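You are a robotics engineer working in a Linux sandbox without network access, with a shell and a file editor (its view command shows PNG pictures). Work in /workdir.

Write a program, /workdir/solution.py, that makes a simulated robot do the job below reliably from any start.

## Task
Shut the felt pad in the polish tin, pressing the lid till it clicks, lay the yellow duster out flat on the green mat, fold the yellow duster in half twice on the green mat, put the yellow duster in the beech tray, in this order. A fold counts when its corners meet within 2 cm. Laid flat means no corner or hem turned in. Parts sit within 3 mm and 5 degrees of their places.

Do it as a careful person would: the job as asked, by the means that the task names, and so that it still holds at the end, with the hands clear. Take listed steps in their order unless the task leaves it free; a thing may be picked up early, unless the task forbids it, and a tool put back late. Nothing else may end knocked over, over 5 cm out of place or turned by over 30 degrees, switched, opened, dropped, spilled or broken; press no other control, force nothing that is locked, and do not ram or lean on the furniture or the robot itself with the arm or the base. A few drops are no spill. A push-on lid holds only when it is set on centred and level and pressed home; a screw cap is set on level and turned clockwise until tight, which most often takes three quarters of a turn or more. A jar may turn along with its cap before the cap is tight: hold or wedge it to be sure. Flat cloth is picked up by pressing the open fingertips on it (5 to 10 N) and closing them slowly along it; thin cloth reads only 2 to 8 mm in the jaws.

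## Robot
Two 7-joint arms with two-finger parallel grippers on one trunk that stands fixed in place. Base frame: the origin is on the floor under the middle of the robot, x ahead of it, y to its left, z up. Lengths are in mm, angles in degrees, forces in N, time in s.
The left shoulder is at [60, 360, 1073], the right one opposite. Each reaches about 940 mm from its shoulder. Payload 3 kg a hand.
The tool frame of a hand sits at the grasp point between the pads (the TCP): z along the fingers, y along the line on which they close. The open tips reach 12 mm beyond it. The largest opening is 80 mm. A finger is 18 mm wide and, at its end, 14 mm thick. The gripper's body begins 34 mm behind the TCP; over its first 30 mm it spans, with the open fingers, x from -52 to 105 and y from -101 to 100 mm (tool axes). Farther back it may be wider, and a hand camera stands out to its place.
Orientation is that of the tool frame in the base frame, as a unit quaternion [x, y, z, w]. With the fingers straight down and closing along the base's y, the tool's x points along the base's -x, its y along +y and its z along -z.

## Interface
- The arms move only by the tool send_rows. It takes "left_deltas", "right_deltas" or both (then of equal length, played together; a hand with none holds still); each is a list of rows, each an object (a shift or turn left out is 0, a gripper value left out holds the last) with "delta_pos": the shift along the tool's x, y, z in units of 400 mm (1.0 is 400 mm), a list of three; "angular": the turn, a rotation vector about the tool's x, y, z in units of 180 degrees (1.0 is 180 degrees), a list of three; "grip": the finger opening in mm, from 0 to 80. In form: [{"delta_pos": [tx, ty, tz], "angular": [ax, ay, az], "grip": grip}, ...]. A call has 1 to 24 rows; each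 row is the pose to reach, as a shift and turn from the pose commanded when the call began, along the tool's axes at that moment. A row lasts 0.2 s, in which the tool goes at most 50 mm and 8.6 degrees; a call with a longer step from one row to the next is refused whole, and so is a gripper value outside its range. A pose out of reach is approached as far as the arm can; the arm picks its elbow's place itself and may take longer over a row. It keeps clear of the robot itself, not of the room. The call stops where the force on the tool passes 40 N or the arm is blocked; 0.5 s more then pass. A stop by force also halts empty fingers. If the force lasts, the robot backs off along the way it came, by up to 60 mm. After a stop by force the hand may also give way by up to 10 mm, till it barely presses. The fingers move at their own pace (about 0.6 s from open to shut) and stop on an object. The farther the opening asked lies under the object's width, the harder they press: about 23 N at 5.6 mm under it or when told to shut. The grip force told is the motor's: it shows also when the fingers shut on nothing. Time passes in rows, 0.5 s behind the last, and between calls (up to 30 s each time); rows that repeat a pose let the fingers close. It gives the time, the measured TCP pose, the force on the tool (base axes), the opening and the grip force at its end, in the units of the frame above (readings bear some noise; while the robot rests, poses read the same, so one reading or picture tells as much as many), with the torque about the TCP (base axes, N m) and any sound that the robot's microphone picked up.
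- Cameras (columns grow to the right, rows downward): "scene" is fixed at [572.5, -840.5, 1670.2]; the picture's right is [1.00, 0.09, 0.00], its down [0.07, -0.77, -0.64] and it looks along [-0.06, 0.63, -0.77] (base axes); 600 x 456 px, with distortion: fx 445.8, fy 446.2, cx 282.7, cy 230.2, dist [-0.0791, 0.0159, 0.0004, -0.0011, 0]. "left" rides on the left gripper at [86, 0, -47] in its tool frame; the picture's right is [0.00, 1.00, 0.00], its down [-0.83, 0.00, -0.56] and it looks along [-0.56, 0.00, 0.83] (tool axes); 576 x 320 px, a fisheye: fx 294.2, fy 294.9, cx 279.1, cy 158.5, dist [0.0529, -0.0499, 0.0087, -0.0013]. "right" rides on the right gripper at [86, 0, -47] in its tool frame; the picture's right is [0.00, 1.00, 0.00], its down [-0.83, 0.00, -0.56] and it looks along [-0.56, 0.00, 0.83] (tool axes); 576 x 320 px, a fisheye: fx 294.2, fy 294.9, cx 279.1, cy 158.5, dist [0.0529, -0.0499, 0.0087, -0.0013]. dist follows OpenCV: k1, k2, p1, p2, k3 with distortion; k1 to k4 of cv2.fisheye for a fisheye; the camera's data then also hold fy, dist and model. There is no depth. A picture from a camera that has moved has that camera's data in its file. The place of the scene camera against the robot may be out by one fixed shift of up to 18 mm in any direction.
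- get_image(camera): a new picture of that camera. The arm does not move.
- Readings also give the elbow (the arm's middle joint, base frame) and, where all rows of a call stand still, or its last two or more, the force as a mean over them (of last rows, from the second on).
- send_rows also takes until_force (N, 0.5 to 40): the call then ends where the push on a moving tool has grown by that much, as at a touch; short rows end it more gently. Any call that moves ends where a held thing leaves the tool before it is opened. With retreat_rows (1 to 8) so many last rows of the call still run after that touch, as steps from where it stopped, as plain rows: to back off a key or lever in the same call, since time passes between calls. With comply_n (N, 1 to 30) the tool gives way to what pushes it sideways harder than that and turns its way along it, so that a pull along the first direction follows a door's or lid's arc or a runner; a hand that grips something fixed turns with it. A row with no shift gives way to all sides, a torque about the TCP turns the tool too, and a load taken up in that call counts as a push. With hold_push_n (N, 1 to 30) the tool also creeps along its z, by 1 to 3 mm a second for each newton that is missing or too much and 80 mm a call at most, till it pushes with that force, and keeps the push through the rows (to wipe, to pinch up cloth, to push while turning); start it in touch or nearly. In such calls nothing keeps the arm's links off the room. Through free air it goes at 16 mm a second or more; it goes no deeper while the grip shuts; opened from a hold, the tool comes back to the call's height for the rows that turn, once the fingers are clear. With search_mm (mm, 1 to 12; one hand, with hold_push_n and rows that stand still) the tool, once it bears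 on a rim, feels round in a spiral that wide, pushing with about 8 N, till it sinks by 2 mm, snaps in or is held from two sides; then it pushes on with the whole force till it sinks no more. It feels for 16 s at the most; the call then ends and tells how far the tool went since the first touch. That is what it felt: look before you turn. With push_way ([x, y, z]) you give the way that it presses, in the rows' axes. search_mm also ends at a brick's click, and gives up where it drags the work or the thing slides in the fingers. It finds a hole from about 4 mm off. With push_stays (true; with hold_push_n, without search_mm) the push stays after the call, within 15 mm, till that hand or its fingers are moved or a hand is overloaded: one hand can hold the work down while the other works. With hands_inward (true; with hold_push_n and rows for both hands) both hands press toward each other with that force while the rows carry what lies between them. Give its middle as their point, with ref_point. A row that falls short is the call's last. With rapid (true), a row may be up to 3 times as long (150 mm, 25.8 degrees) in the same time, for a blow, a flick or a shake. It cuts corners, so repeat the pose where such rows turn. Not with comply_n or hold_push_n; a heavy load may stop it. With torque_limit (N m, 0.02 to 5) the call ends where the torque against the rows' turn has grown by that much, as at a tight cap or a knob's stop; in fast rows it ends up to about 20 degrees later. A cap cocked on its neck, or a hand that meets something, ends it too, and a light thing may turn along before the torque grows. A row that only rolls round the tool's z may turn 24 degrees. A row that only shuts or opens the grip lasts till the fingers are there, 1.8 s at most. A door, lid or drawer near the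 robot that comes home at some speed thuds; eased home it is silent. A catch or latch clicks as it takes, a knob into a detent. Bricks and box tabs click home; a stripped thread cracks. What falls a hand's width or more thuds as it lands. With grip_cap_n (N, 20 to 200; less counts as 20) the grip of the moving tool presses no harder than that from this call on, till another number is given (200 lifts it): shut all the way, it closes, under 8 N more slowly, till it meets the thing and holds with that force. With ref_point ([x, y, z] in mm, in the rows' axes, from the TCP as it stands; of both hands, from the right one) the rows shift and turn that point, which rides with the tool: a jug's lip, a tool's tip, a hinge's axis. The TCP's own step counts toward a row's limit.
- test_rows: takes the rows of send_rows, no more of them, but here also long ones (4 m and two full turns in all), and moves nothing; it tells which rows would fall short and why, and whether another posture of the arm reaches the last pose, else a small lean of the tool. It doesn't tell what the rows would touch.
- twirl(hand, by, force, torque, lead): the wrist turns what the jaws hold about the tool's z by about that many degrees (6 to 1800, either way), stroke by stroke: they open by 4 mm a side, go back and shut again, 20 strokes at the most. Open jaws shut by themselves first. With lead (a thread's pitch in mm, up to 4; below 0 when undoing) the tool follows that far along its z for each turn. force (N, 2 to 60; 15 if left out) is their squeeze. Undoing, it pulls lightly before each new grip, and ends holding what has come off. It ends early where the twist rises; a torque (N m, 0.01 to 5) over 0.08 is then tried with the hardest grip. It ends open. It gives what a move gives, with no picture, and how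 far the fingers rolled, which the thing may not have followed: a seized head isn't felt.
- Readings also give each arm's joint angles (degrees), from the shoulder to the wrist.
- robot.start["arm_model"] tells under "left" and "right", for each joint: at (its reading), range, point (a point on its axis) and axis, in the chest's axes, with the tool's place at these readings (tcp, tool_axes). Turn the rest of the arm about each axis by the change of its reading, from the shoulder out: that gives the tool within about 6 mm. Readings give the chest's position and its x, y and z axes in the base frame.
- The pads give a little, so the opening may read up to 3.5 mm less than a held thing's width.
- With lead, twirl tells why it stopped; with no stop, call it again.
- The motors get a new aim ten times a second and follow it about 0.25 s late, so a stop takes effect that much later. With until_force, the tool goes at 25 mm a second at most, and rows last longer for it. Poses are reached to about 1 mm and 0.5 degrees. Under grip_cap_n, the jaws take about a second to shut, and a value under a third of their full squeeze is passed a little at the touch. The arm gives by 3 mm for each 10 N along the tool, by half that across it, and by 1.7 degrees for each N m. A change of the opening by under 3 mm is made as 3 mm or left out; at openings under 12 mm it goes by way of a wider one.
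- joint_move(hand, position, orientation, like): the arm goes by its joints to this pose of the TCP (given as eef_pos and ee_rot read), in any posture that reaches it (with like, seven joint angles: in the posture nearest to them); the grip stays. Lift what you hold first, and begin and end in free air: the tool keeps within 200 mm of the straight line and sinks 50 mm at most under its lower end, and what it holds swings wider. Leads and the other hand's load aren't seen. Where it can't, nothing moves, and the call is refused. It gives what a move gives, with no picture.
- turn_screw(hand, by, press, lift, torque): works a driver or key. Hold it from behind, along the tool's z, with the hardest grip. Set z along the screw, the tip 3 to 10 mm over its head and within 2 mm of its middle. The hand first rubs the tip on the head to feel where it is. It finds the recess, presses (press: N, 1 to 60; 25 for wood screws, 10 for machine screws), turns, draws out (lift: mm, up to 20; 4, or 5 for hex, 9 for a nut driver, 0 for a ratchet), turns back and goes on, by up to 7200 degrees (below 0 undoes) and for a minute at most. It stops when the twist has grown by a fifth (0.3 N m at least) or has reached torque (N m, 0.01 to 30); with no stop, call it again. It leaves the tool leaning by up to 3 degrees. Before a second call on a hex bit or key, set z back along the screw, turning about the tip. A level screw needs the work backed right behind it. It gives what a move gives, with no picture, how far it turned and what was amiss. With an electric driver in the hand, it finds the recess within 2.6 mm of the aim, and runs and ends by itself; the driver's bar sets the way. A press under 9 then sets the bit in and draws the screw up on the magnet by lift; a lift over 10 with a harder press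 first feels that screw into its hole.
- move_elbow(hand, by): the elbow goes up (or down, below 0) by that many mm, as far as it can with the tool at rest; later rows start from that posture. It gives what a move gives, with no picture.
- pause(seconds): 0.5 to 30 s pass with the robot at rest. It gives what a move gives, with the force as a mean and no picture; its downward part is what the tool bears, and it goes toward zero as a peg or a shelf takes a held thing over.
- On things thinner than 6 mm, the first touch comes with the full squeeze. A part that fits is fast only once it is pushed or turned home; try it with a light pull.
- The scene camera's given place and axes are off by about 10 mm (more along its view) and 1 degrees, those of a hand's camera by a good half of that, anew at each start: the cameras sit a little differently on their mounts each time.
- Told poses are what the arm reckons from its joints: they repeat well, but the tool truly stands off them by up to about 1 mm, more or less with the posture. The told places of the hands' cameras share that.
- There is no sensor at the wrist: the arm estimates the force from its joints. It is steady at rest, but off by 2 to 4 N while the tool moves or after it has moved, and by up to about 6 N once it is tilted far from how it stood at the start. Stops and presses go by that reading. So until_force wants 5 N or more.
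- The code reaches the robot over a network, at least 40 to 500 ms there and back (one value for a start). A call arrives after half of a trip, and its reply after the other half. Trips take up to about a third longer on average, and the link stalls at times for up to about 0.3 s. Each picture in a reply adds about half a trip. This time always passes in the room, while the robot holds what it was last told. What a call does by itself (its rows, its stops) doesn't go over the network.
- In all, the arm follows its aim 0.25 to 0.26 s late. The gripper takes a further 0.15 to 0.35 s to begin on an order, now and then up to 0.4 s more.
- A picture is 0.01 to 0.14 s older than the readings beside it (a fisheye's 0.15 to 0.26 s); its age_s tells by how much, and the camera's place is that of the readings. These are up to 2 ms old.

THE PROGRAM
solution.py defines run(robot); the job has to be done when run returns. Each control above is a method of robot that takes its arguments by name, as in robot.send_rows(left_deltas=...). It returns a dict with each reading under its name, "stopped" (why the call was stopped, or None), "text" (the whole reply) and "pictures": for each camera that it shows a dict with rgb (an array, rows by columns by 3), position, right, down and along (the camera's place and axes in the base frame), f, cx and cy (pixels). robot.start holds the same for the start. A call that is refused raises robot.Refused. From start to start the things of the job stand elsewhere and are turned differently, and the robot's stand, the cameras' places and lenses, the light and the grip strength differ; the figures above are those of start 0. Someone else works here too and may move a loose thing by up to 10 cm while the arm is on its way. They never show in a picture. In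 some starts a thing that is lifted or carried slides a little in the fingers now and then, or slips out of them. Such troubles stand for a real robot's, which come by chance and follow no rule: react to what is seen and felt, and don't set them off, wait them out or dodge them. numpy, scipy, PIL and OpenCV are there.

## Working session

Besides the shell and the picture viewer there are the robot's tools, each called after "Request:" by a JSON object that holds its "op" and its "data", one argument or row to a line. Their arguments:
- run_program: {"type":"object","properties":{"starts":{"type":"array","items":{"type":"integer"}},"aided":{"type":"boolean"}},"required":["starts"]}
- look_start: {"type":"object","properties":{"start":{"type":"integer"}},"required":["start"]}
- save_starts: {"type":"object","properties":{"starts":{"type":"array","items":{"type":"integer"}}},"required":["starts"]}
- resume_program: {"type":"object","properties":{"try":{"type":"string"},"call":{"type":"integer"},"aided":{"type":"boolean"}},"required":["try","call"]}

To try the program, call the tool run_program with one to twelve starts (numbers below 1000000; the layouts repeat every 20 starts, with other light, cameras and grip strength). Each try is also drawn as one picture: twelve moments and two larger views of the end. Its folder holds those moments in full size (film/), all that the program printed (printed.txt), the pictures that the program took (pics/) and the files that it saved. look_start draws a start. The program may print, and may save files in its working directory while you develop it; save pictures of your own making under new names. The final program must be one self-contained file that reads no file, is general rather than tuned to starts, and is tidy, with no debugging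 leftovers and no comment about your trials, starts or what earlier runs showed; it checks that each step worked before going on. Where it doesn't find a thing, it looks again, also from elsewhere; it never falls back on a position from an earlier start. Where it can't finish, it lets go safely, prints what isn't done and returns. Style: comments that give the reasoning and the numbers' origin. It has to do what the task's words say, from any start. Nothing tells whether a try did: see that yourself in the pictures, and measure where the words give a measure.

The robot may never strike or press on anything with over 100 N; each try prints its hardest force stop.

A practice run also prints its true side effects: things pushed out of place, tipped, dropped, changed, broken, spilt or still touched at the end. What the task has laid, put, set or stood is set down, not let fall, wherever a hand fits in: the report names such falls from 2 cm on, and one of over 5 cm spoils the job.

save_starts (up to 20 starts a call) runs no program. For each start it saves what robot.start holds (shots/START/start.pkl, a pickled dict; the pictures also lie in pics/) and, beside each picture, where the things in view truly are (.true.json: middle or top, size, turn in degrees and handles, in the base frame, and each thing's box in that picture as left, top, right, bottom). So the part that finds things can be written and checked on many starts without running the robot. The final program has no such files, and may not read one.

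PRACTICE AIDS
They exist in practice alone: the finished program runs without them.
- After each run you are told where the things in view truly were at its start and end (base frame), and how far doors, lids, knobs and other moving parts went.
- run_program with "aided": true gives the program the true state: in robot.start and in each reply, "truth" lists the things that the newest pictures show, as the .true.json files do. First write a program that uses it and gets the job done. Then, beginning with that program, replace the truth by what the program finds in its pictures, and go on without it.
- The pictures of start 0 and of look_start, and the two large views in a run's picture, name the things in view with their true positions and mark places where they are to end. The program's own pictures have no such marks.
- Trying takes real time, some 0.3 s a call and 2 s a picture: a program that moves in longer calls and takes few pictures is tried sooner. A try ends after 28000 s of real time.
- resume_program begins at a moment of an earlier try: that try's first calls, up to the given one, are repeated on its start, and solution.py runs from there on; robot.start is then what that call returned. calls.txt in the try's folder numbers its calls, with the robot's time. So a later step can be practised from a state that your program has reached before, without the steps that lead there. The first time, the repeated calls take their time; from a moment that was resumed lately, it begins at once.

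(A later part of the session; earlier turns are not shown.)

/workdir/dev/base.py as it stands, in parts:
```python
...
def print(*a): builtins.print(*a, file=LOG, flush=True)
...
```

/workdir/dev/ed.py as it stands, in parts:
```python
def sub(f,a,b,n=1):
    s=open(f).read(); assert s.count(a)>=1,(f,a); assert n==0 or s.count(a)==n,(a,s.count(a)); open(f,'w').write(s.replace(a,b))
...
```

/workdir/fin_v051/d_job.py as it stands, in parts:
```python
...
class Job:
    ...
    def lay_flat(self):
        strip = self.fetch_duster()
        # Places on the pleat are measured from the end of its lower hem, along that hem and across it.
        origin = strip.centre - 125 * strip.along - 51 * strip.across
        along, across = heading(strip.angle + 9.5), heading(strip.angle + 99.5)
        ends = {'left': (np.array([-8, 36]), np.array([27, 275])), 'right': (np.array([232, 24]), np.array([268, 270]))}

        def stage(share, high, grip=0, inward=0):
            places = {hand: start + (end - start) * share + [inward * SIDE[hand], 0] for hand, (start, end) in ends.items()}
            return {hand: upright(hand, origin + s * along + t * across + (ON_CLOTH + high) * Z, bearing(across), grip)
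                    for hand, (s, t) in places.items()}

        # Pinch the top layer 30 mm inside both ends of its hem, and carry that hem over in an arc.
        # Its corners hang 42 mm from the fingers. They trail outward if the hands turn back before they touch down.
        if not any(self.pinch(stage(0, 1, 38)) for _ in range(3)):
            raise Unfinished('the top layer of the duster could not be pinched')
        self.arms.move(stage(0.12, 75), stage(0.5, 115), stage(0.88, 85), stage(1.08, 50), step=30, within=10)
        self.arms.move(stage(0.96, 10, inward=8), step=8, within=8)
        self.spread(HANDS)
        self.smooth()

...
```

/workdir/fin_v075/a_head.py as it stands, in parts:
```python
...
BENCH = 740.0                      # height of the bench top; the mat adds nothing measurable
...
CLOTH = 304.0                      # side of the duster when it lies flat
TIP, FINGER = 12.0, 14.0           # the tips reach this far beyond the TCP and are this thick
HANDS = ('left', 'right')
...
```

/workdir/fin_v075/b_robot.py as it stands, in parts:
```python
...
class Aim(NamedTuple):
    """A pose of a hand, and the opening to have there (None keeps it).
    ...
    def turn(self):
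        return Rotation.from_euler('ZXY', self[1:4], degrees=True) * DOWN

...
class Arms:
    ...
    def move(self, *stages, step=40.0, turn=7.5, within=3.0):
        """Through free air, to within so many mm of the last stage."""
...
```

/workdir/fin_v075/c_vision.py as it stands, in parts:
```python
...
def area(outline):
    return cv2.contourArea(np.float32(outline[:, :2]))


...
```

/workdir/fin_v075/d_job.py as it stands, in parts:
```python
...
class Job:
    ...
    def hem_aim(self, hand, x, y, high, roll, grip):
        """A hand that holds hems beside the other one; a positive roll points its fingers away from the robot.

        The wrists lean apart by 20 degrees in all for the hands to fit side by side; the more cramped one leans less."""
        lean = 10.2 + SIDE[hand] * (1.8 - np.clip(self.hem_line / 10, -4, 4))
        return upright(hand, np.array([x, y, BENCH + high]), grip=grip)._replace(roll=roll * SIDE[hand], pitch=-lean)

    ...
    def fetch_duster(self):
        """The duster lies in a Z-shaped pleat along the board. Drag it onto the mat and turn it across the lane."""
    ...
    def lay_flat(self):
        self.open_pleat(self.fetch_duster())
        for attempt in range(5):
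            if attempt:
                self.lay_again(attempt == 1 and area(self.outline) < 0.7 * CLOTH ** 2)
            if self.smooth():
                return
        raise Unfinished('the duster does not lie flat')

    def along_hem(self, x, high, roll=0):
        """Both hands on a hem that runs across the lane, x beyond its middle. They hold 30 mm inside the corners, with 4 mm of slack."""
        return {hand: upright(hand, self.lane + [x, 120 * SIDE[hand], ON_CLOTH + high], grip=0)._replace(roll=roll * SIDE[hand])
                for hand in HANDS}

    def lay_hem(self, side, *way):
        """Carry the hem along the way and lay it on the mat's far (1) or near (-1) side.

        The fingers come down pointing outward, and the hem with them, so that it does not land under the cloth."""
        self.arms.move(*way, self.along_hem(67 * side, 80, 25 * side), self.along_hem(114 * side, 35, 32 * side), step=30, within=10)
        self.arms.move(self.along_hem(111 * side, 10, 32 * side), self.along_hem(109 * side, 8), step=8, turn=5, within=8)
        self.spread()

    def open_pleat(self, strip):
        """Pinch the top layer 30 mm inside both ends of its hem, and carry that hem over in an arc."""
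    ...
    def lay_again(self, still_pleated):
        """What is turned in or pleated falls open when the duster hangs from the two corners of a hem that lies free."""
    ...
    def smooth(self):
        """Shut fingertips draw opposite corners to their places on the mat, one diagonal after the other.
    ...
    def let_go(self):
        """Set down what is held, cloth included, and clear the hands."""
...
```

```bash
cd /workdir; ls runs/082_start325/pics runs/082_start325/film; cat fin/a_head.py fin/b_robot.py fin/c_vision.py fin/d_job.py > solution.py; cat >> solution.py <<'E'

def run(robot):
    print(robot.start['text'][:1500])
    robot.get_image(camera='scene')
E
python - <<'E'
from PIL import Image
import glob
f=sorted(glob.glob('/workdir/runs/082_start325/pics/*scene.png'))[-1]; g=sorted(glob.glob('/workdir/runs/082_start325/pics/*left.png'))[-1]
a=Image.open(f).convert('RGB').crop((130,130,430,400)).resize((900,810),Image.LANCZOS); b=Image.open(g).convert('RGB')
o=Image.new('RGB',(900+576,810)); o.paste(a,(0,0)); o.paste(b,(900,0)); o.save('/workdir/viz/a.png'); print(f,g)
E
```

```text
runs/082_start325/film:
00_0s.png
01_19s.png
02_41s.png
03_62s.png
04_77s.png
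05_94s.png
06_107s.png
07_127s.png
08_151s.png
09_179s.png
10_212s.png
11_236s.png

runs/082_start325/pics:
195_scene.json
195_scene.png
196_left.json
196_left.png
/workdir/runs/082_start325/pics/195_scene.png /workdir/runs/082_start325/pics/196_left.png
```

View /workdir/viz/a.png

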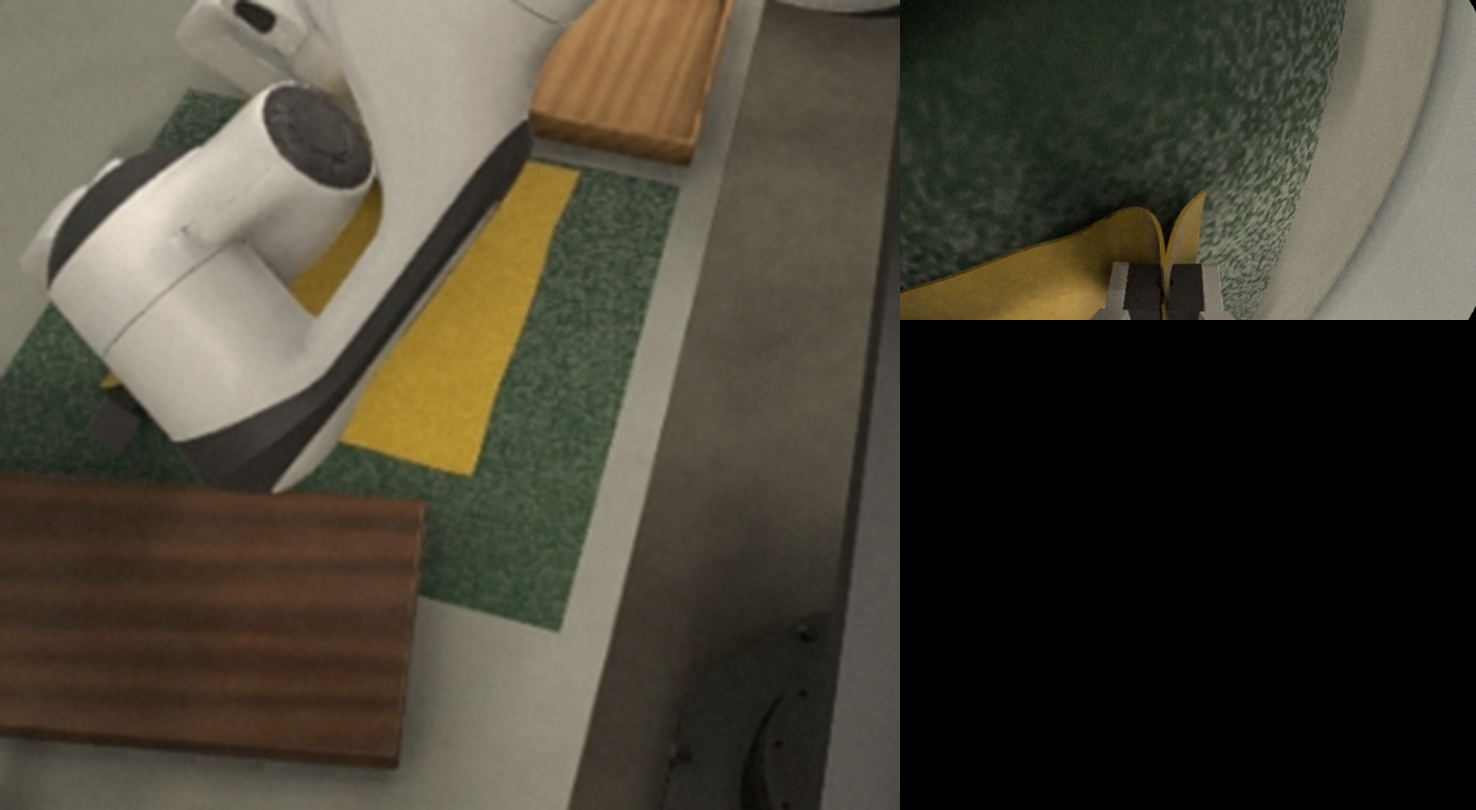

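Request:
{"op": "resume_program", "data": {
  "try": "081_start325",
  "call": 160,
  "aided": true
}}

```text
start 325: the program ran to its end; ended at 225 s after 1 calls; force stops 1, the hardest at 40 N; side effects: pk cloth is still touched; picture: runs/083_start325/film.png
truly, at the start (base frame, mm): polish tin middle [670.0, -219.0, 760.0], turned 33.0 degrees; felt pad middle [609.0, -334.0, 749.0], turned -135.0 degrees; red tin lid middle [762.0, -253.0, 748.0], turned 176.0 degrees; yellow duster middle [522.0, 335.0, 763.0], its own corners [[396.0, 284.0, 761.0], [358.0, 348.0, 741.0], [648.0, 390.0, 774.0], [693.0, 316.0, 761.0]], 37% lying open; green mat top [538.0, 50.0, 740.0], turned -90.0 degrees; beech tray top [443.0, -268.0, 746.0], turned -88.0 degrees; beech tray middle [443.0, -268.0, 753.0], turned -88.0 degrees; polished walnut board middle [587.0, 302.0, 750.0], turned -75.0 degrees; raised ash panel middle [633.0, 535.0, 808.0], turned -90.0 degrees; raised ash panel middle [563.0, 535.0, 808.0], turned -90.0 degrees; oak end rail middle [418.0, 510.0, 750.0], turned -91.0 degrees
truly, at the end (base frame, mm): polish tin middle [671.0, -218.0, 760.0], turned 33.0 degrees; red tin lid middle [671.0, -218.0, 778.0], turned 180.0 degrees; yellow duster middle [553.0, 11.0, 743.0], its own corners [[408.0, 158.0, 741.0], [670.0, 166.0, 744.0], [677.0, -139.0, 771.0], [405.0, -141.0, 741.0]], 89% lying open; green mat top [538.0, 50.0, 740.0], turned -90.0 degrees; beech tray top [442.0, -289.0, 746.0], turned -90.0 degrees; polished walnut board middle [587.0, 314.0, 750.0], turned -78.0 degrees; beech tray middle [442.0, -289.0, 753.0], turned -90.0 degrees; raised ash panel middle [633.0, 535.0, 808.0], turned -90.0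 degrees; raised ash panel middle [563.0, 535.0, 808.0], turned -90.0 degrees; oak end rail middle [418.0, 510.0, 750.0], turned -91.0 degrees
time: 224.7
left_eef_pos: [646.8, 140.7, 761.2]
left_ee_rot: [0.68, 0.682, 0.191, 0.188]
left_contact_force: [1.8, -1.5, 0.2]
left_moment: [0.04, 0.21, -0.1]
left_opening: 2.5
left_grasp_force: 21.6
left_joint angles: [50.6, 51.4, -40.3, 110.0, -78.3, -15.3, 22.4]
left_elbow: [283.2, 172.0, 1221.1]
right_eef_pos: [649.2, -100.7, 764.4]
right_ee_rot: [-0.681, 0.682, -0.192, 0.187]
right_contact_force: [2.2, -0.9, 1.3]
right_moment: [0.31, 0.29, 0.06]
right_opening: 2.0
right_grasp_force: 5.7
right_joint angles: [22.1, 42.6, -3.1, 108.1, -89.6, 8.6, 17.8]
right_elbow: [316.1, -260.9, 1250.1]
left joints allow a turn about the tool's z of: [250.0, -270.0]
right joints allow a turn about the tool's z of: [100.0, -220.0]
chest position: [0.0, -0.4, 1073.1]
chest axes: [[1.0, 0.0, -0.0001], [0.0, 1.0, 0.0003], [0.0001, -0.0003, 1.0]]
stops so far: 1, the hardest at 40 N
stopped in row 5 (left hand): the force on the tool passed its limit at 40 N (the readings are from after the stop); the commanded pose is now the measured one
```

```bash
cd /workdir; python - <<'E'
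exec(open('/workdir/dev/ed.py').read())
sub(J,'''        The fingers come down pointing outward, and the hem with them, so that it does not land under the cloth."""
''','''        The fingers come down pointing outward, and the hem with them, so that it does not land under the cloth.
        They straighten as they sink, which keeps the low end of the palm 14 mm over the bench."""
''')
sub(J,'''        self.arms.move(self.along_hem(111 * side, 10, 32 * side), self.along_hem(109 * side, 8), step=8, turn=5, within=8)
''','''        self.arms.move(self.along_hem(113 * side, 24, 32 * side), self.along_hem(111 * side, 10, 24 * side),
                       self.along_hem(109 * side, 8), step=8, turn=5, within=8)
''')
sub(J,'''        self.open_pleat(self.fetch_duster())
        for attempt in range(5):
            if attempt:
                self.lay_again(attempt == 1 and area(self.outline) < 0.7 * CLOTH ** 2)
            if self.smooth():
                return
''','''        strip = self.fetch_duster()
        for attempt in range(5):
            try:
                if attempt:
                    self.lay_again(attempt == 1 and area(self.outline) < 0.7 * CLOTH ** 2)
                else:
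                    self.open_pleat(strip)
            except Stopped as trouble:
                print(f'Going on from how the duster lies: {trouble}.')
                self.let_go()
            if self.smooth():
                return
''')
E
sh dev/mk.sh fin/a_head.py fin/b_robot.py fin/c_vision.py fin/d_job.py
python - <<'E'
# lowest point of the gripper's stated span over the bench, for every tilted pose used on the cloth
exec(open('/workdir/solution.py').read())
class R: start={}
job=Job(R); job.lane=np.array([538,20,0.]); job.hem_line=20
palm=np.array([(x,y,z) for z in (-34,-64) for x,y in ((-32,-101),(-32,101),(32,-101),(32,101),(-52,0),(105,0))],float)
low=lambda a:(a.at+a.turn().apply(palm))[:,2].min()-BENCH
for s in ((114,35,32),(113,24,32),(112,17,28),(111,10,24),(111,10,32)): print('lay_hem',s,[round(low(a),1) for a in job.along_hem(*s).values()])
for hl in (-20,20,60):
    job.hem_line=hl
    print('fold2',hl,[round(low(job.hem_aim(h,500,0,30,-20,0)),1) for h in HANDS],'tray',[round(low(job.hem_aim(h,500,0,30,20,0)),1) for h in HANDS])
print('board',round(low(Aim(np.array([0,0,BENCH+TIP+7.]),-180,pitch=20)),1))
E
```

```text
lay_hem (114, 35, 32) [np.float64(25.3), np.float64(25.3)]
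lay_hem (113, 24, 32) [np.float64(14.3), np.float64(14.3)]
lay_hem (112, 17, 28) [np.float64(14.6), np.float64(14.6)]
lay_hem (111, 10, 24) [np.float64(15.0), np.float64(15.0)]
lay_hem (111, 10, 32) [np.float64(0.3), np.float64(0.3)]
fold2 -20 [np.float64(19.2), np.float64(23.9)] tray [np.float64(19.2), np.float64(23.9)]
fold2 20 [np.float64(21.7), np.float64(21.5)] tray [np.float64(21.7), np.float64(21.5)]
fold2 60 [np.float64(22.9), np.float64(20.2)] tray [np.float64(22.9), np.float64(20.2)]
board 33.2
```

Request:
{"op": "run_program", "data": {
  "starts": [325,332,333,334,335,336,337,338,339,340,341,342],
  "aided": false
}}

```text
start 325: the program ran to its end; ended at 523 s after 325 calls; force stops 0; side effects: none; picture: runs/084_start325/film.png
truly, at the start (base frame, mm): polish tin middle [670.0, -219.0, 760.0], turned 33.0 degrees; felt pad middle [609.0, -334.0, 749.0], turned -135.0 degrees; red tin lid middle [762.0, -253.0, 748.0], turned 176.0 degrees; yellow duster middle [522.0, 335.0, 763.0], its own corners [[396.0, 284.0, 761.0], [358.0, 348.0, 741.0], [648.0, 390.0, 774.0], [693.0, 316.0, 761.0]], 37% lying open; green mat top [538.0, 50.0, 740.0], turned -90.0 degrees; beech tray top [443.0, -268.0, 746.0], turned -88.0 degrees; beech tray middle [443.0, -268.0, 753.0], turned -88.0 degrees; polished walnut board middle [587.0, 302.0, 750.0], turned -75.0 degrees; raised ash panel middle [633.0, 535.0, 808.0], turned -90.0 degrees; raised ash panel middle [563.0, 535.0, 808.0], turned -90.0 degrees; oak end rail middle [418.0, 510.0, 750.0], turned -91.0 degrees
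truly, at the end (base frame, mm): polish tin middle [673.0, -218.0, 760.0], turned 30.0 degrees; red tin lid middle [673.0, -218.0, 778.0], turned 172.0 degrees; yellow duster middle [446.0, -269.0, 751.0], its own corners [[374.0, -342.0, 752.0], [369.0, -340.0, 750.0], [369.0, -342.0, 749.0], [371.0, -337.0, 747.0]], 27% lying open; green mat top [538.0, 50.0, 740.0], turned -90.0 degrees; beech tray top [443.0, -270.0, 746.0], turned -88.0 degrees; polished walnut board middle [588.0, 314.0, 750.0], turned -78.0 degrees; raised ash panel middle [563.0, 535.0, 808.0], turned -90.0 degrees; beech tray middle [443.0, -270.0, 753.0], turned -88.0 degrees; oak end rail middle [418.0, 510.0, 750.0], turned -91.0 degrees; raised ash panel middle [633.0, 535.0, 808.0], turned -90.0 degrees; oak double grooved rail middle [418.0, 580.0, 750.0], turned -88.0 degrees
Done.

start 332: the program ran to its end; ended at 481 s after 319 calls; force stops 0; side effects: none; picture: runs/084_start332/film.png
truly, at the start (base frame, mm): polish tin middle [669.0, -341.0, 760.0], turned -66.0 degrees; felt pad middle [711.0, -245.0, 749.0], turned 4.0 degrees; red tin lid middle [873.0, -263.0, 748.0], turned 30.0 degrees; yellow duster middle [575.0, 294.0, 764.0], its own corners [[454.0, 234.0, 761.0], [405.0, 297.0, 760.0], [698.0, 359.0, 764.0], [747.0, 288.0, 761.0]], 38% lying open; green mat top [588.0, 0.0, 740.0], turned -90.0 degrees; beech tray top [491.0, -263.0, 746.0], turned -92.0 degrees; beech tray middle [491.0, -263.0, 753.0], turned -92.0 degrees; polished walnut board middle [594.0, 247.0, 750.0], turned -95.0 degrees; raised ash panel middle [613.0, 485.0, 808.0], turned -90.0 degrees; raised ash panel middle [683.0, 485.0, 808.0], turned -90.0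 degrees; oak end rail middle [468.0, 460.0, 750.0], turned -91.0 degrees
truly, at the end (base frame, mm): polish tin middle [669.0, -342.0, 760.0], turned -67.0 degrees; red tin lid middle [669.0, -342.0, 778.0], turned 24.0 degrees; yellow duster middle [493.0, -265.0, 751.0], its own corners [[417.0, -333.0, 752.0], [414.0, -331.0, 750.0], [412.0, -332.0, 749.0], [414.0, -329.0, 747.0]], 27% lying open; green mat top [588.0, 0.0, 740.0], turned -90.0 degrees; beech tray top [491.0, -263.0, 746.0], turned -92.0 degrees; polished walnut board middle [594.0, 247.0, 750.0], turned -95.0 degrees; oak end rail middle [468.0, 460.0, 750.0], turned -91.0 degrees; raised ash panel middle [613.0, 485.0, 808.0], turned -90.0 degrees; beech tray middle [491.0, -263.0, 753.0], turned -92.0 degrees; raised ash panel middle [683.0, 485.0, 808.0], turned -90.0 degrees; oak double grooved rail middle [468.0, 530.0, 750.0], turned -88.0 degrees; oak end rail middle [468.0, 600.0, 750.0], turned -85.0 degrees
Done.

start 333: the program ran to its end; ended at 570 s after 343 calls; force stops 0; side effects: none; picture: runs/084_start333/film.png
truly, at the start (base frame, mm): polish tin middle [580.0, -451.0, 760.0], turned 165.0 degrees; felt pad middle [788.0, -269.0, 749.0], turned -94.0 degrees; red tin lid middle [877.0, -367.0, 748.0], turned -45.0 degrees; yellow duster middle [579.0, 232.0, 765.0], its own corners [[457.0, 172.0, 761.0], [407.0, 235.0, 761.0], [701.0, 296.0, 774.0], [750.0, 225.0, 758.0]], 37% lying open; green mat top [588.0, -50.0, 740.0], turned -90.0 degrees; beech tray top [590.0, -268.0, 746.0], turned -90.0 degrees; polished walnut board middle [553.0, 268.0, 750.0], turned -90.0 degrees; beech tray middle [590.0, -268.0, 753.0], turned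 -90.0 degrees; raised ash panel middle [613.0, 435.0, 808.0], turned -90.0 degrees; oak end rail middle [468.0, 410.0, 750.0], turned -91.0 degrees; raised ash panel middle [683.0, 435.0, 808.0], turned -90.0 degrees
truly, at the end (base frame, mm): polish tin middle [582.0, -450.0, 760.0], turned 165.0 degrees; red tin lid middle [582.0, -450.0, 778.0], turned -44.0 degrees; yellow duster middle [594.0, -272.0, 751.0], its own corners [[519.0, -342.0, 752.0], [515.0, -340.0, 750.0], [514.0, -339.0, 749.0], [516.0, -338.0, 747.0]], 27% lying open; green mat top [588.0, -50.0, 740.0], turned -90.0 degrees; beech tray top [589.0, -269.0, 746.0], turned -90.0 degrees; polished walnut board middle [553.0, 268.0, 750.0], turned -90.0 degrees; raised ash panel middle [613.0, 435.0, 808.0], turned -90.0 degrees; oak end rail middle [468.0, 410.0, 750.0], turned -91.0 degrees; raised ash panel middle [683.0, 435.0, 808.0], turned -90.0 degrees; oak double grooved rail middle [468.0, 480.0, 750.0], turned -88.0 degrees; beech tray middle [589.0, -269.0, 753.0], turned -90.0 degrees; oak end rail middle [468.0, 550.0, 750.0], turned -85.0 degrees
Done.

start 334: the program ran to its end; ended at 586 s after 313 calls; force stops 0; side effects: none; picture: runs/084_start334/film.png
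truly, at the start (base frame, mm): polish tin middle [737.0, -304.0, 760.0], turned -5.0 degrees; felt pad middle [654.0, -307.0, 749.0], turned 3.0 degrees; red tin lid middle [792.0, -419.0, 748.0], turned -10.0 degrees; yellow duster middle [570.0, 238.0, 758.0], its own corners [[451.0, 179.0, 760.0], [400.0, 233.0, 741.0], [691.0, 305.0, 763.0], [742.0, 235.0, 761.0]], 36% lying open; green mat top [588.0, -50.0, 740.0], turned -90.0 degrees; beech tray top [494.0, -393.0, 746.0], turned -88.0 degrees; polished walnut board middle [652.0, 173.0, 750.0], turned -73.0 degrees; beech tray middle [494.0, -393.0, 753.0], turned -88.0 degrees; raised ash panel middle [613.0, 435.0, 808.0], turned -90.0 degrees; raised ash panel middle [683.0, 435.0, 808.0], turned -90.0 degrees; oak end rail middle [468.0, 410.0, 750.0], turned -91.0 degrees; oak double grooved rail middle [468.0, 480.0, 750.0], turned -88.0 degrees
truly, at the end (base frame, mm): polish tin middle [739.0, -304.0, 760.0], turned -5.0 degrees; red tin lid middle [739.0, -304.0, 778.0], turned -4.0 degrees; yellow duster middle [493.0, -394.0, 751.0], its own corners [[420.0, -463.0, 752.0], [417.0, -462.0, 750.0], [415.0, -465.0, 749.0], [418.0, -462.0, 747.0]], 28% lying open; green mat top [588.0, -50.0, 740.0], turned -90.0 degrees; beech tray top [492.0, -394.0, 746.0], turned -88.0 degrees; polished walnut board middle [653.0, 205.0, 750.0], turned -81.0 degrees; oak end rail middle [468.0, 410.0, 750.0], turned -91.0 degrees; raised ash panel middle [613.0, 435.0, 808.0], turned -90.0 degrees; beech tray middle [492.0, -394.0, 753.0], turned -88.0 degrees; raised ash panel middle [683.0, 435.0, 808.0], turned -90.0 degrees; oak double grooved rail middle [468.0, 480.0, 750.0], turned -88.0 degrees
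Done.

start 335: the program ran to its end; ended at 589 s after 323 calls; force stops 0; side effects: none; picture: runs/084_start335/film.png
truly, at the start (base frame, mm): polish tin middle [742.0, -420.0, 760.0], turned 54.0 degrees; felt pad middle [679.0, -532.0, 749.0], turned -67.0 degrees; red tin lid middle [745.0, -297.0, 748.0], turned -9.0 degrees; yellow duster middle [474.0, 195.0, 761.0], its own corners [[357.0, 127.0, 761.0], [303.0, 185.0, 761.0], [591.0, 265.0, 748.0], [645.0, 203.0, 760.0]], 37% lying open; green mat top [488.0, -100.0, 740.0], turned -90.0 degrees; beech tray top [456.0, -313.0, 746.0], turned -101.0 degrees; beech tray middle [456.0, -313.0, 753.0], turned -101.0 degrees; raised ash panel middle [583.0, 385.0, 808.0], turned -90.0 degrees; polished walnut board middle [459.0, 125.0, 750.0], turned -84.0 degrees; raised ash panel middle [513.0, 385.0, 808.0], turned -90.0 degrees
truly, at the end (base frame, mm): polish tin middle [744.0, -421.0, 760.0], turned 56.0 degrees; red tin lid middle [744.0, -421.0, 778.0], turned -7.0 degrees; yellow duster middle [457.0, -314.0, 752.0], its own corners [[373.0, -368.0, 752.0], [371.0, -366.0, 750.0], [368.0, -372.0, 749.0], [370.0, -366.0, 747.0]], 27% lying open; green mat top [488.0, -100.0, 740.0], turned -90.0 degrees; beech tray top [456.0, -314.0, 746.0], turned -101.0 degrees; polished walnut board middle [461.0, 141.0, 750.0], turned -86.0 degrees; raised ash panel middle [513.0, 385.0, 808.0], turned -90.0 degrees; raised ash panel middle [583.0, 385.0, 808.0], turned -90.0 degrees; oak end rail middle [368.0, 360.0, 750.0], turned -91.0 degrees; beech tray middle [456.0, -314.0, 753.0], turned -101.0 degrees; oak double grooved rail middle [368.0, 430.0, 750.0], turned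 -88.0 degrees; oak end rail middle [368.0, 500.0, 750.0], turned -85.0 degrees
Done.

start 336: the program ran to its end; ended at 381 s after 298 calls; force stops 1, the hardest at 40 N; side effects: none; picture: runs/084_start336/film.png
truly, at the start (base frame, mm): polish tin middle [648.0, -215.0, 760.0], turned -13.0 degrees; felt pad middle [780.0, -264.0, 749.0], turned -86.0 degrees; red tin lid middle [673.0, -340.0, 748.0], turned -44.0 degrees; yellow duster middle [518.0, 285.0, 759.0], its own corners [[402.0, 223.0, 741.0], [348.0, 291.0, 741.0], [641.0, 346.0, 773.0], [689.0, 275.0, 761.0]], 37% lying open; green mat top [538.0, 0.0, 740.0], turned -90.0 degrees; beech tray top [455.0, -246.0, 746.0], turned -99.0 degrees; beech tray middle [455.0, -246.0, 753.0], turned -99.0 degrees; polished walnut board middle [659.0, 307.0, 750.0], turned -94.0 degrees; raised ash panel middle [633.0, 485.0, 808.0], turned -90.0 degrees; raised ash panel middle [563.0, 485.0, 808.0], turned -90.0 degrees; oak end rail middle [418.0, 460.0, 750.0], turned -91.0 degrees
truly, at the end (base frame, mm): polish tin middle [674.0, -341.0, 760.0], turned -13.0 degrees; felt pad middle [673.0, -340.0, 770.0], turned -80.0 degrees; red tin lid middle [674.0, -341.0, 778.0], turned -42.0 degrees; yellow duster middle [518.0, 285.0, 759.0], its own corners [[402.0, 223.0, 741.0], [348.0, 291.0, 741.0], [641.0, 346.0, 773.0], [689.0, 275.0, 761.0]], 37% lying open; green mat top [538.0, 0.0, 740.0], turned -90.0 degrees; beech tray top [455.0, -246.0, 746.0], turned -99.0 degrees; raised ash panel middle [563.0, 485.0, 808.0], turned -90.0 degrees; raised ash panel middle [633.0, 485.0, 808.0], turned -90.0 degrees; oak end rail middle [418.0, 460.0, 750.0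], turned -91.0 degrees; oak double grooved rail middle [418.0, 530.0, 750.0], turned -88.0 degrees; polished walnut board middle [659.0, 307.0, 750.0], turned -94.0 degrees; oak end rail middle [418.0, 600.0, 750.0], turned -85.0 degrees; beech tray middle [455.0, -246.0, 753.0], turned -99.0 degrees
Trying again: a move was stopped (stopped in row 9 (right hand): the force on the tool passed its limit at 40 N (the readings are from after the stop); the commanded pose is now the measured one).
Trying again: the lid does not stay in one place.
Trying again: the lid does not stay in one place.
Stopped: the lid does not stay in one place. Not done: shut the tin, clear the mat, lay the duster flat, fold it once, fold it again, put it in the tray, put back what was moved aside.

start 337: the program ran to its end; ended at 619 s after 345 calls; force stops 0; side effects: none; picture: runs/084_start337/film.png
truly, at the start (base frame, mm): polish tin middle [813.0, -56.0, 760.0], turned 125.0 degrees; felt pad middle [731.0, -190.0, 749.0], turned -73.0 degrees; red tin lid middle [673.0, -357.0, 748.0], turned 119.0 degrees; yellow duster middle [567.0, 391.0, 764.0], its own corners [[447.0, 329.0, 761.0], [397.0, 391.0, 761.0], [690.0, 456.0, 773.0], [740.0, 387.0, 761.0]], 38% lying open; green mat top [588.0, 100.0, 740.0], turned -90.0 degrees; beech tray top [522.0, -141.0, 746.0], turned -108.0 degrees; polished walnut board middle [573.0, 358.0, 750.0], turned -75.0 degrees; beech tray middle [522.0, -141.0, 753.0], turned -108.0 degrees; oak end rail middle [468.0, 560.0, 750.0], turned -91.0 degrees; raised ash panel middle [613.0, 585.0, 808.0], turned -90.0 degrees
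truly, at the end (base frame, mm): polish tin middle [814.0, -55.0, 760.0], turned 127.0 degrees; red tin lid middle [814.0, -55.0, 778.0], turned 125.0 degrees; yellow duster middle [517.0, -142.0, 751.0], its own corners [[419.0, -187.0, 751.0], [417.0, -184.0, 750.0], [428.0, -190.0, 748.0], [432.0, -190.0, 747.0]], 27% lying open; green mat top [588.0, 100.0, 740.0], turned -90.0 degrees; beech tray top [523.0, -141.0, 746.0], turned -108.0 degrees; polished walnut board middle [572.0, 366.0, 750.0], turned -77.0 degrees; oak end rail middle [468.0, 560.0, 750.0], turned -91.0 degrees; raised ash panel middle [613.0, 585.0, 808.0], turned -90.0 degrees; raised ash panel middle [683.0, 585.0, 808.0], turned -90.0 degrees; beech tray middle [523.0, -141.0, 753.0], turned -108.0 degrees; oak double grooved rail middle [468.0, 630.0, 750.0], turned -88.0 degrees; oak end rail middle [468.0, 700.0, 750.0], turned -85.0 degrees
Done.

start 338: the program ran to its end; ended at 542 s after 328 calls; force stops 0; side effects: none; picture: runs/084_start338/film.png
truly, at the start (base frame, mm): polish tin middle [766.0, -279.0, 760.0], turned -110.0 degrees; felt pad middle [866.0, -290.0, 749.0], turned 103.0 degrees; red tin lid middle [770.0, -467.0, 748.0], turned -6.0 degrees; yellow duster middle [572.0, 242.0, 764.0], its own corners [[452.0, 181.0, 761.0], [408.0, 244.0, 743.0], [694.0, 308.0, 773.0], [744.0, 237.0, 761.0]], 37% lying open; green mat top [588.0, -50.0, 740.0], turned -90.0 degrees; beech tray top [537.0, -312.0, 746.0], turned -89.0 degrees; beech tray middle [537.0, -312.0, 753.0], turned -89.0 degrees; polished walnut board middle [618.0, 251.0, 750.0], turned -80.0 degrees; raised ash panel middle [613.0, 435.0, 808.0], turned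 -90.0 degrees; raised ash panel middle [683.0, 435.0, 808.0], turned -90.0 degrees; oak end rail middle [468.0, 410.0, 750.0], turned -91.0 degrees
truly, at the end (base frame, mm): polish tin middle [769.0, -280.0, 760.0], turned -110.0 degrees; red tin lid middle [769.0, -280.0, 778.0], turned -2.0 degrees; yellow duster middle [536.0, -313.0, 751.0], its own corners [[463.0, -384.0, 752.0], [458.0, -383.0, 750.0], [458.0, -383.0, 749.0], [460.0, -381.0, 747.0]], 26% lying open; green mat top [588.0, -50.0, 740.0], turned -90.0 degrees; beech tray top [538.0, -312.0, 746.0], turned -88.0 degrees; polished walnut board middle [618.0, 251.0, 750.0], turned -80.0 degrees; oak end rail middle [468.0, 410.0, 750.0], turned -91.0 degrees; raised ash panel middle [613.0, 435.0, 808.0], turned -90.0 degrees; beech tray middle [538.0, -312.0, 753.0], turned -88.0 degrees; raised ash panel middle [683.0, 435.0, 808.0], turned -90.0 degrees; oak double grooved rail middle [468.0, 480.0, 750.0], turned -88.0 degrees; oak end rail middle [468.0, 550.0, 750.0], turned -85.0 degrees
Done.

start 339: the program ran to its end; ended at 572 s after 353 calls; force stops 0; side effects: none; picture: runs/084_start339/film.png
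truly, at the start (base frame, mm): polish tin middle [762.0, -146.0, 760.0], turned -77.0 degrees; felt pad middle [617.0, -244.0, 749.0], turned 105.0 degrees; red tin lid middle [609.0, -365.0, 748.0], turned -1.0 degrees; yellow duster middle [522.0, 333.0, 764.0], its own corners [[398.0, 279.0, 761.0], [357.0, 342.0, 741.0], [648.0, 390.0, 773.0], [694.0, 318.0, 761.0]], 36% lying open; green mat top [538.0, 50.0, 740.0], turned -90.0 degrees; beech tray top [443.0, -186.0, 746.0], turned -94.0 degrees; polished walnut board middle [586.0, 320.0, 750.0], turned -105.0 degrees; beech tray middle [443.0, -186.0, 753.0], turned -94.0 degrees; raised ash panel middle [633.0, 535.0, 808.0], turned -90.0 degrees; raised ash panel middle [563.0, 535.0, 808.0], turned -90.0 degrees
truly, at the end (base frame, mm): polish tin middle [765.0, -145.0, 760.0], turned -78.0 degrees; red tin lid middle [765.0, -145.0, 778.0], turned -6.0 degrees; yellow duster middle [447.0, -186.0, 751.0], its own corners [[368.0, -253.0, 751.0], [364.0, -249.0, 750.0], [363.0, -250.0, 749.0], [366.0, -248.0, 747.0]], 27% lying open; green mat top [538.0, 50.0, 740.0], turned -90.0 degrees; beech tray top [445.0, -187.0, 746.0], turned -94.0 degrees; polished walnut board middle [586.0, 322.0, 750.0], turned -105.0 degrees; raised ash panel middle [563.0, 535.0, 808.0], turned -90.0 degrees; oak end rail middle [418.0, 510.0, 750.0], turned -91.0 degrees; raised ash panel middle [633.0, 535.0, 808.0], turned -90.0 degrees; beech tray middle [445.0, -187.0, 753.0], turned -94.0 degrees; oak double grooved rail middle [418.0, 580.0, 750.0], turned -88.0 degrees; oak end rail middle [418.0, 650.0, 750.0], turned -85.0 degrees
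Trying again: a finger landed on the pad.
Done.

start 340: the program ran to its end; ended at 298 s after 258 calls; force stops 1, the hardest at 40 N; side effects: none; picture: runs/084_start340/film.png
truly, at the start (base frame, mm): polish tin middle [829.0, -361.0, 760.0], turned -110.0 degrees; felt pad middle [713.0, -320.0, 749.0], turned -162.0 degrees; red tin lid middle [707.0, -504.0, 748.0], turned 170.0 degrees; yellow duster middle [519.0, 266.0, 761.0], its own corners [[399.0, 205.0, 761.0], [348.0, 266.0, 761.0], [641.0, 329.0, 749.0], [691.0, 262.0, 761.0]], 37% lying open; green mat top [538.0, -50.0, 740.0], turned -90.0 degrees; beech tray top [441.0, -396.0, 746.0], turned -89.0 degrees; beech tray middle [441.0, -396.0, 753.0], turned -89.0 degrees; polished walnut board middle [527.0, 191.0, 750.0], turned -87.0 degrees
truly, at the end (base frame, mm): polish tin middle [707.0, -505.0, 760.0], turned -111.0 degrees; felt pad middle [707.0, -504.0, 770.0], turned -168.0 degrees; red tin lid middle [707.0, -505.0, 778.0], turned 172.0 degrees; yellow duster middle [519.0, 266.0, 761.0], its own corners [[399.0, 205.0, 761.0], [348.0, 266.0, 761.0], [641.0, 329.0, 749.0], [691.0, 262.0, 761.0]], 37% lying open; green mat top [538.0, -50.0, 740.0], turned -90.0 degrees; beech tray top [441.0, -396.0, 746.0], turned -89.0 degrees; raised ash panel middle [563.0, 435.0, 808.0], turned -90.0 degrees; raised ash panel middle [633.0, 435.0, 808.0], turned -90.0 degrees; oak end rail middle [418.0, 410.0, 750.0], turned -91.0 degrees; oak double grooved rail middle [418.0, 480.0, 750.0], turned -88.0 degrees; polished walnut board middle [527.0, 191.0, 750.0], turned -87.0 degrees; oak end rail middle [418.0, 550.0, 750.0], turned -85.0 degrees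; beech tray middle [441.0, -396.0, 753.0], turned -89.0 degrees
Trying again: a move was stopped (stopped in row 4 (right hand): the force on the tool passed its limit at 40 N (the readings are from after the stop); the commanded pose is now the measured one).
Trying again: the lid does not stay in one place.
Trying again: the lid does not stay in one place.
Stopped: the lid does not stay in one place. Not done: shut the tin, clear the mat, lay the duster flat, fold it once, fold it again, put it in the tray, put back what was moved aside.

start 341: the program ran to its end; ended at 642 s after 343 calls; force stops 0; side effects: none; picture: runs/084_start341/film.png
truly, at the start (base frame, mm): polish tin middle [684.0, -245.0, 760.0], turned 18.0 degrees; felt pad middle [670.0, -433.0, 749.0], turned -178.0 degrees; red tin lid middle [686.0, -353.0, 748.0], turned 117.0 degrees; yellow duster middle [523.0, 222.0, 765.0], its own corners [[390.0, 195.0, 761.0], [358.0, 269.0, 761.0], [658.0, 252.0, 774.0], [687.0, 171.0, 761.0]], 37% lying open; green mat top [488.0, 0.0, 740.0], turned -90.0 degrees; beech tray top [422.0, -323.0, 746.0], turned -76.0 degrees; polished walnut board middle [523.0, 222.0, 750.0], turned -103.0 degrees; beech tray middle [422.0, -323.0, 753.0], turned -76.0 degrees; raised ash panel middle [583.0, 485.0, 808.0], turned -90.0 degrees; raised ash panel middle [513.0, 485.0, 808.0], turned -90.0 degrees
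truly, at the end (base frame, mm): polish tin middle [686.0, -245.0, 760.0], turned 18.0 degrees; red tin lid middle [686.0, -245.0, 778.0], turned 118.0 degrees; yellow duster middle [426.0, -322.0, 751.0], its own corners [[369.0, -407.0, 752.0], [364.0, -407.0, 750.0], [365.0, -408.0, 749.0], [367.0, -405.0, 747.0]], 27% lying open; green mat top [488.0, 0.0, 740.0], turned -90.0 degrees; beech tray top [421.0, -325.0, 746.0], turned -77.0 degrees; polished walnut board middle [522.0, 248.0, 750.0], turned -97.0 degrees; raised ash panel middle [513.0, 485.0, 808.0], turned -90.0 degrees; beech tray middle [421.0, -325.0, 753.0], turned -77.0 degrees; raised ash panel middle [583.0, 485.0, 808.0], turned -90.0 degrees; oak end rail middle [368.0, 460.0, 750.0], turned -91.0 degrees; oak double grooved rail middle [368.0, 530.0, 750.0], turned -88.0 degrees
Trying again: the pad is not in the jaws.
Done.

start 342: the program ran to its end; ended at 270 s after 184 calls; force stops 1, the hardest at 40 N; side effects: none; picture: runs/084_start342/film.png
truly, at the start (base frame, mm): polish tin middle [648.0, -237.0, 760.0], turned -177.0 degrees; felt pad middle [789.0, -361.0, 749.0], turned 129.0 degrees; red tin lid middle [789.0, -214.0, 748.0], turned 75.0 degrees; yellow duster middle [517.0, 312.0, 758.0], its own corners [[400.0, 253.0, 743.0], [348.0, 319.0, 741.0], [640.0, 371.0, 746.0], [684.0, 299.0, 744.0]], 36% lying open; green mat top [538.0, 0.0, 740.0], turned -90.0 degrees; beech tray top [462.0, -288.0, 746.0], turned -80.0 degrees; beech tray middle [462.0, -288.0, 753.0], turned -80.0 degrees; polished walnut board middle [607.0, 222.0, 750.0], turned -108.0 degrees; raised ash panel middle [563.0, 485.0, 808.0], turned -90.0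 degrees; raised ash panel middle [633.0, 485.0, 808.0], turned -90.0 degrees; oak end rail middle [418.0, 460.0, 750.0], turned -91.0 degrees
truly, at the end (base frame, mm): polish tin middle [789.0, -214.0, 760.0], turned -178.0 degrees; red tin lid middle [789.0, -214.0, 778.0], turned 67.0 degrees; yellow duster middle [517.0, 312.0, 758.0], its own corners [[400.0, 253.0, 743.0], [348.0, 319.0, 741.0], [640.0, 371.0, 746.0], [684.0, 299.0, 744.0]], 36% lying open; green mat top [538.0, 0.0, 740.0], turned -90.0 degrees; beech tray top [462.0, -288.0, 746.0], turned -80.0 degrees; raised ash panel middle [563.0, 485.0, 808.0], turned -90.0 degrees; raised ash panel middle [633.0, 485.0, 808.0], turned -90.0 degrees; oak end rail middle [418.0, 460.0, 750.0], turned -91.0 degrees; oak double grooved rail middle [418.0, 530.0, 750.0], turned -88.0 degrees; oak end rail middle [418.0, 600.0, 750.0], turned -85.0 degrees; beech tray middle [462.0, -288.0, 753.0], turned -80.0 degrees; polished walnut board middle [607.0, 222.0, 750.0], turned -108.0 degrees
Trying again: a move was stopped (stopped in row 3 (right hand): the force on the tool passed its limit at 40 N (the readings are from after the stop); the commanded pose is now the measured one).
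Trying again: the lid is nowhere to be seen.
Trying again: the lid is nowhere to be seen.
Stopped: the lid is nowhere to be seen. Not done: shut the tin, clear the mat, lay the duster flat, fold it once, fold it again, put it in the tray, put back what was moved aside.
```

```bash
cd /workdir; for s in 336 340 342; do echo $s; sed -n 76,104p runs/084_start$s/calls.txt | sed 's/ s send_rows//; s/ s / /' | tr '\n' ';'; echo; done; grep -h "hold_push_n': 28" runs/075_*/log.txt | cut -c1-60,150-400 | head -12;  grep -h -B1 "hold_push_n': 28" runs/075_start28[01]/log.txt | cut -c1-400
```

```text
336
76 91.4;77 92.3;78 94.5;79 96.3;80 97.3;81 99.1;82 100.2 pause;83 100.3 get_image;84 101.4;85 102.2;86 103.0;87 105.0;88 107.3;89 108.2;90 109.8;91 110.6;92 112.1;93 113.1;94 114.0;95 114.9;96 115.9;97 117.0 pause;98 117.1 get_image;99 118.2;100 120.6;101 121.8 pause;102 121.9 get_image;103 125.2;104 126.3 pause;
340
76 88.1 pause;77 88.2 get_image;78 89.3;79 90.0;80 90.8;81 91.5;82 93.8;83 95.6;84 96.7;85 98.6;86 99.7 pause;87 99.7 get_image;88 100.5;89 101.4;90 102.2;91 102.9;92 104.8;93 106.1;94 106.8;95 109.0;96 109.7;97 111.2;98 112.2;99 112.9;100 113.7;101 114.6;102 115.7 pause;103 115.7 get_image;104 116.7;
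342
76 107.5;77 110.0;78 111.2 pause;79 111.5 get_image;80 112.9;81 114.0;82 116.4;83 118.4;84 119.7;85 121.7;86 123.0 pause;87 123.2 get_image;88 124.7;89 125.7;90 127.8;91 129.2;92 130.4;93 132.1;94 133.3;95 134.8;96 136.2;97 137.2;98 138.3;99 139.6;100 140.9 pause;101 141.2 get_image;102 142.6;103 145.9;104 147.3 pause;
#90 t=106.1 shut_tin/try_lid n=10 {'hold_push_n': 28, 'push_0.9999819799977977)]} r [831.0, -361.2, 780.6] F[-9, 2, 27] o57.2  snap 
#94 t=110.4 shut_tin/try_lid n=10 {'hold_push_n': 28, 'push_0.9999959981871789)]} r [685.6, -243.6, 782.7] F[-9, 0, 27] o58.3  snap 
#90 t=113.8 shut_tin/try_lid n=10 {'hold_push_n': 28, 'push_(0.9999980015128549)]} r [799.2, -226.4, 781.7] F[-6, 1, 27] o58.1  snap 
#91 t=122.1 shut_tin/try_lid n=10 {'hold_push_n': 28, 'push_.9999959993198845)]} r [672.2, -219.0, 781.4] F[-8, 0, 29] o58.1  snap 
#120 t=141.5 shut_tin/try_lid n=10 {'hold_push_n': 28, 'push0.9999899919735629)]} r [788.5, -345.5, 784.2] F[-6, 0, 27] o57.3  snap 
#91 t=114.5 shut_tin/try_lid n=10 {'hold_push_n': 28, 'push_0.9999899937460914)]} r [659.3, -255.0, 781.8] F[-4, -3, 29] o57.3  snap 
#91 t=126.3 shut_tin/try_lid n=10 {'hold_push_n': 28, 'push_0.9999960013075726)]} r [725.7, -275.5, 781.7] F[-6, 0, 28] o57.1  snap 
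#93 t=127.1 shut_tin/try_lid n=10 {'hold_push_n': 28, 'push_81670489564192)]} r [581.1, -453.6, 784.7] F[-3, -1, 26] o57.1  snap 
#92 t=125.4 shut_tin/try_lid n=10 {'hold_push_n': 28, 'push_(0.999997999331777)]} r [746.1, -419.3, 782.2] F[-6, 1, 27] o58.0  snap 
#91 t=124.0 shut_tin/try_lid n=10 {'hold_push_n': 28, 'push_9999799918967184)]} r [649.3, -214.8, 781.6] F[-8, -3, 27] o57.2  snap 
#91 t=110.4 shut_tin/try_lid n=10 {'hold_push_n': 28, 'push_0.9999659886742286)]} r [768.7, -279.5, 784.6] F[-7, 0, 27] o58.0  snap 
#93 t=154.1 shut_tin/try_lid n=10 {'hold_push_n': 28, 'push_9999799840472857)]} r [764.7, -144.0, 781.9] F[-5, 1, 26] o58.1  snap 
#89 t=103.6 shut_tin/try_lid n=7 {'until_force': 6} r [828.8, -360.6, 786.6] F[0, 2, 1] o57.2 stopped in row 7 (right hand): the force on the tool changed by as much as was asked; the commanded pose now lies on the row's line, as far along as the tool got  
#90 t=106.1 shut_tin/try_lid n=10 {'hold_push_n': 28, 'push_way': [np.float64(-0.005910560722401888), np.float64(-0.0010511667951425881), np.float64(0.9999819799977977)]} r [831.0, -361.2, 780.6] F[-9, 2, 27] o57.2  snap 
--
#93 t=107.8 shut_tin/try_lid n=7 {'until_force': 6} r [684.0, -243.7, 787.1] F[-2, 0, 2] o58.1 stopped in row 6 (right hand): the force on the tool changed by as much as was asked; the commanded pose now lies on the row's line, as far along as the tool got  
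#94 t=110.4 shut_tin/try_lid n=10 {'hold_push_n': 28, 'push_way': [np.float64(0.0026632064325139418), np.float64(-0.0009544323578581623), np.float64(0.9999959981871789)]} r [685.6, -243.6, 782.7] F[-9, 0, 27] o58.3  snap 
```

```bash
cd /workdir; cat fin/a_head.py fin/b_robot.py fin/c_vision.py fin/d_job.py > solution.py; cat >> solution.py <<'E'

def run(robot):
    print(*[l for l in robot.start['text'].split('\n') if not l.startswith(('left', 'chest', 'right joints', 'right_elbow'))], sep=' | ')
    print('heard:', robot.start.get('heard'))
E
grep -h "hold_push_n': 28" runs/0[4-7]*/log.txt | sed 's/.*F\[/[/' | awk '{print $1,$2,$3,$5}' | sort | uniq -c | sort -k4 | awk '{printf "%s%s%s %s x%s; ",$2,$3,$4,$5,$1}' | cut -c1-2500
```

```text
[-1,-3,20] snap x1; [-2,-2,21] snap x1; [-8,-2,25] snap x1; [-2,-1,26] snap x1; [-3,-1,26] snap x1; [-4,-2,26] snap x1; [-5,1,26] snap x1; [-7,-3,26] snap x1; [-8,1,26] snap x1; [-7,-1,27]  x1; [-3,-2,27] snap x1; [-4,-2,27] snap x1; [-5,-2,27] snap x1; [-5,4,27] snap x1; [-6,-3,27] snap x1; [-7,-1,27] snap x1; [-8,-1,27] snap x1; [-8,-3,27] snap x1; [-8,3,27] snap x1; [-9,1,27] snap x1; [-9,2,27] snap x1; [-4,0,27] snap x2; [-6,-1,27] snap x2; [-7,-2,27] snap x2; [-7,0,27] snap x2; [-9,0,27] snap x2; [-6,0,27] snap x3; [-6,1,27] snap x3; [-6,0,28]  x1; [-4,-1,28] snap x1; [-4,3,28] snap x1; [-5,-1,28] snap x1; [-5,2,28] snap x1; [-6,-5,28] snap x1; [-6,0,28] snap x1; [-6,1,28] snap x1; [-7,-2,28] snap x1; [-7,0,28] snap x1; [-8,-4,28] snap x1; [-8,0,28] snap x1; [-9,0,28] snap x1; [-5,0,28] snap x2; [-6,-2,28] snap x2; [-6,-3,28] snap x2; [-6,-1,28] snap x3; [-8,-1,28] snap x3; [-3,-1,29] snap x1; [-4,-3,29] snap x1; [-5,-1,29] snap x1; [-5,3,29] snap x1; [-7,-2,29] snap x1; [-7,-3,29] snap x1; [-8,-3,29] snap x1; [-8,0,29] snap x2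; [-4,1,30]  x1; [-7,1,30] snap x1; 
```

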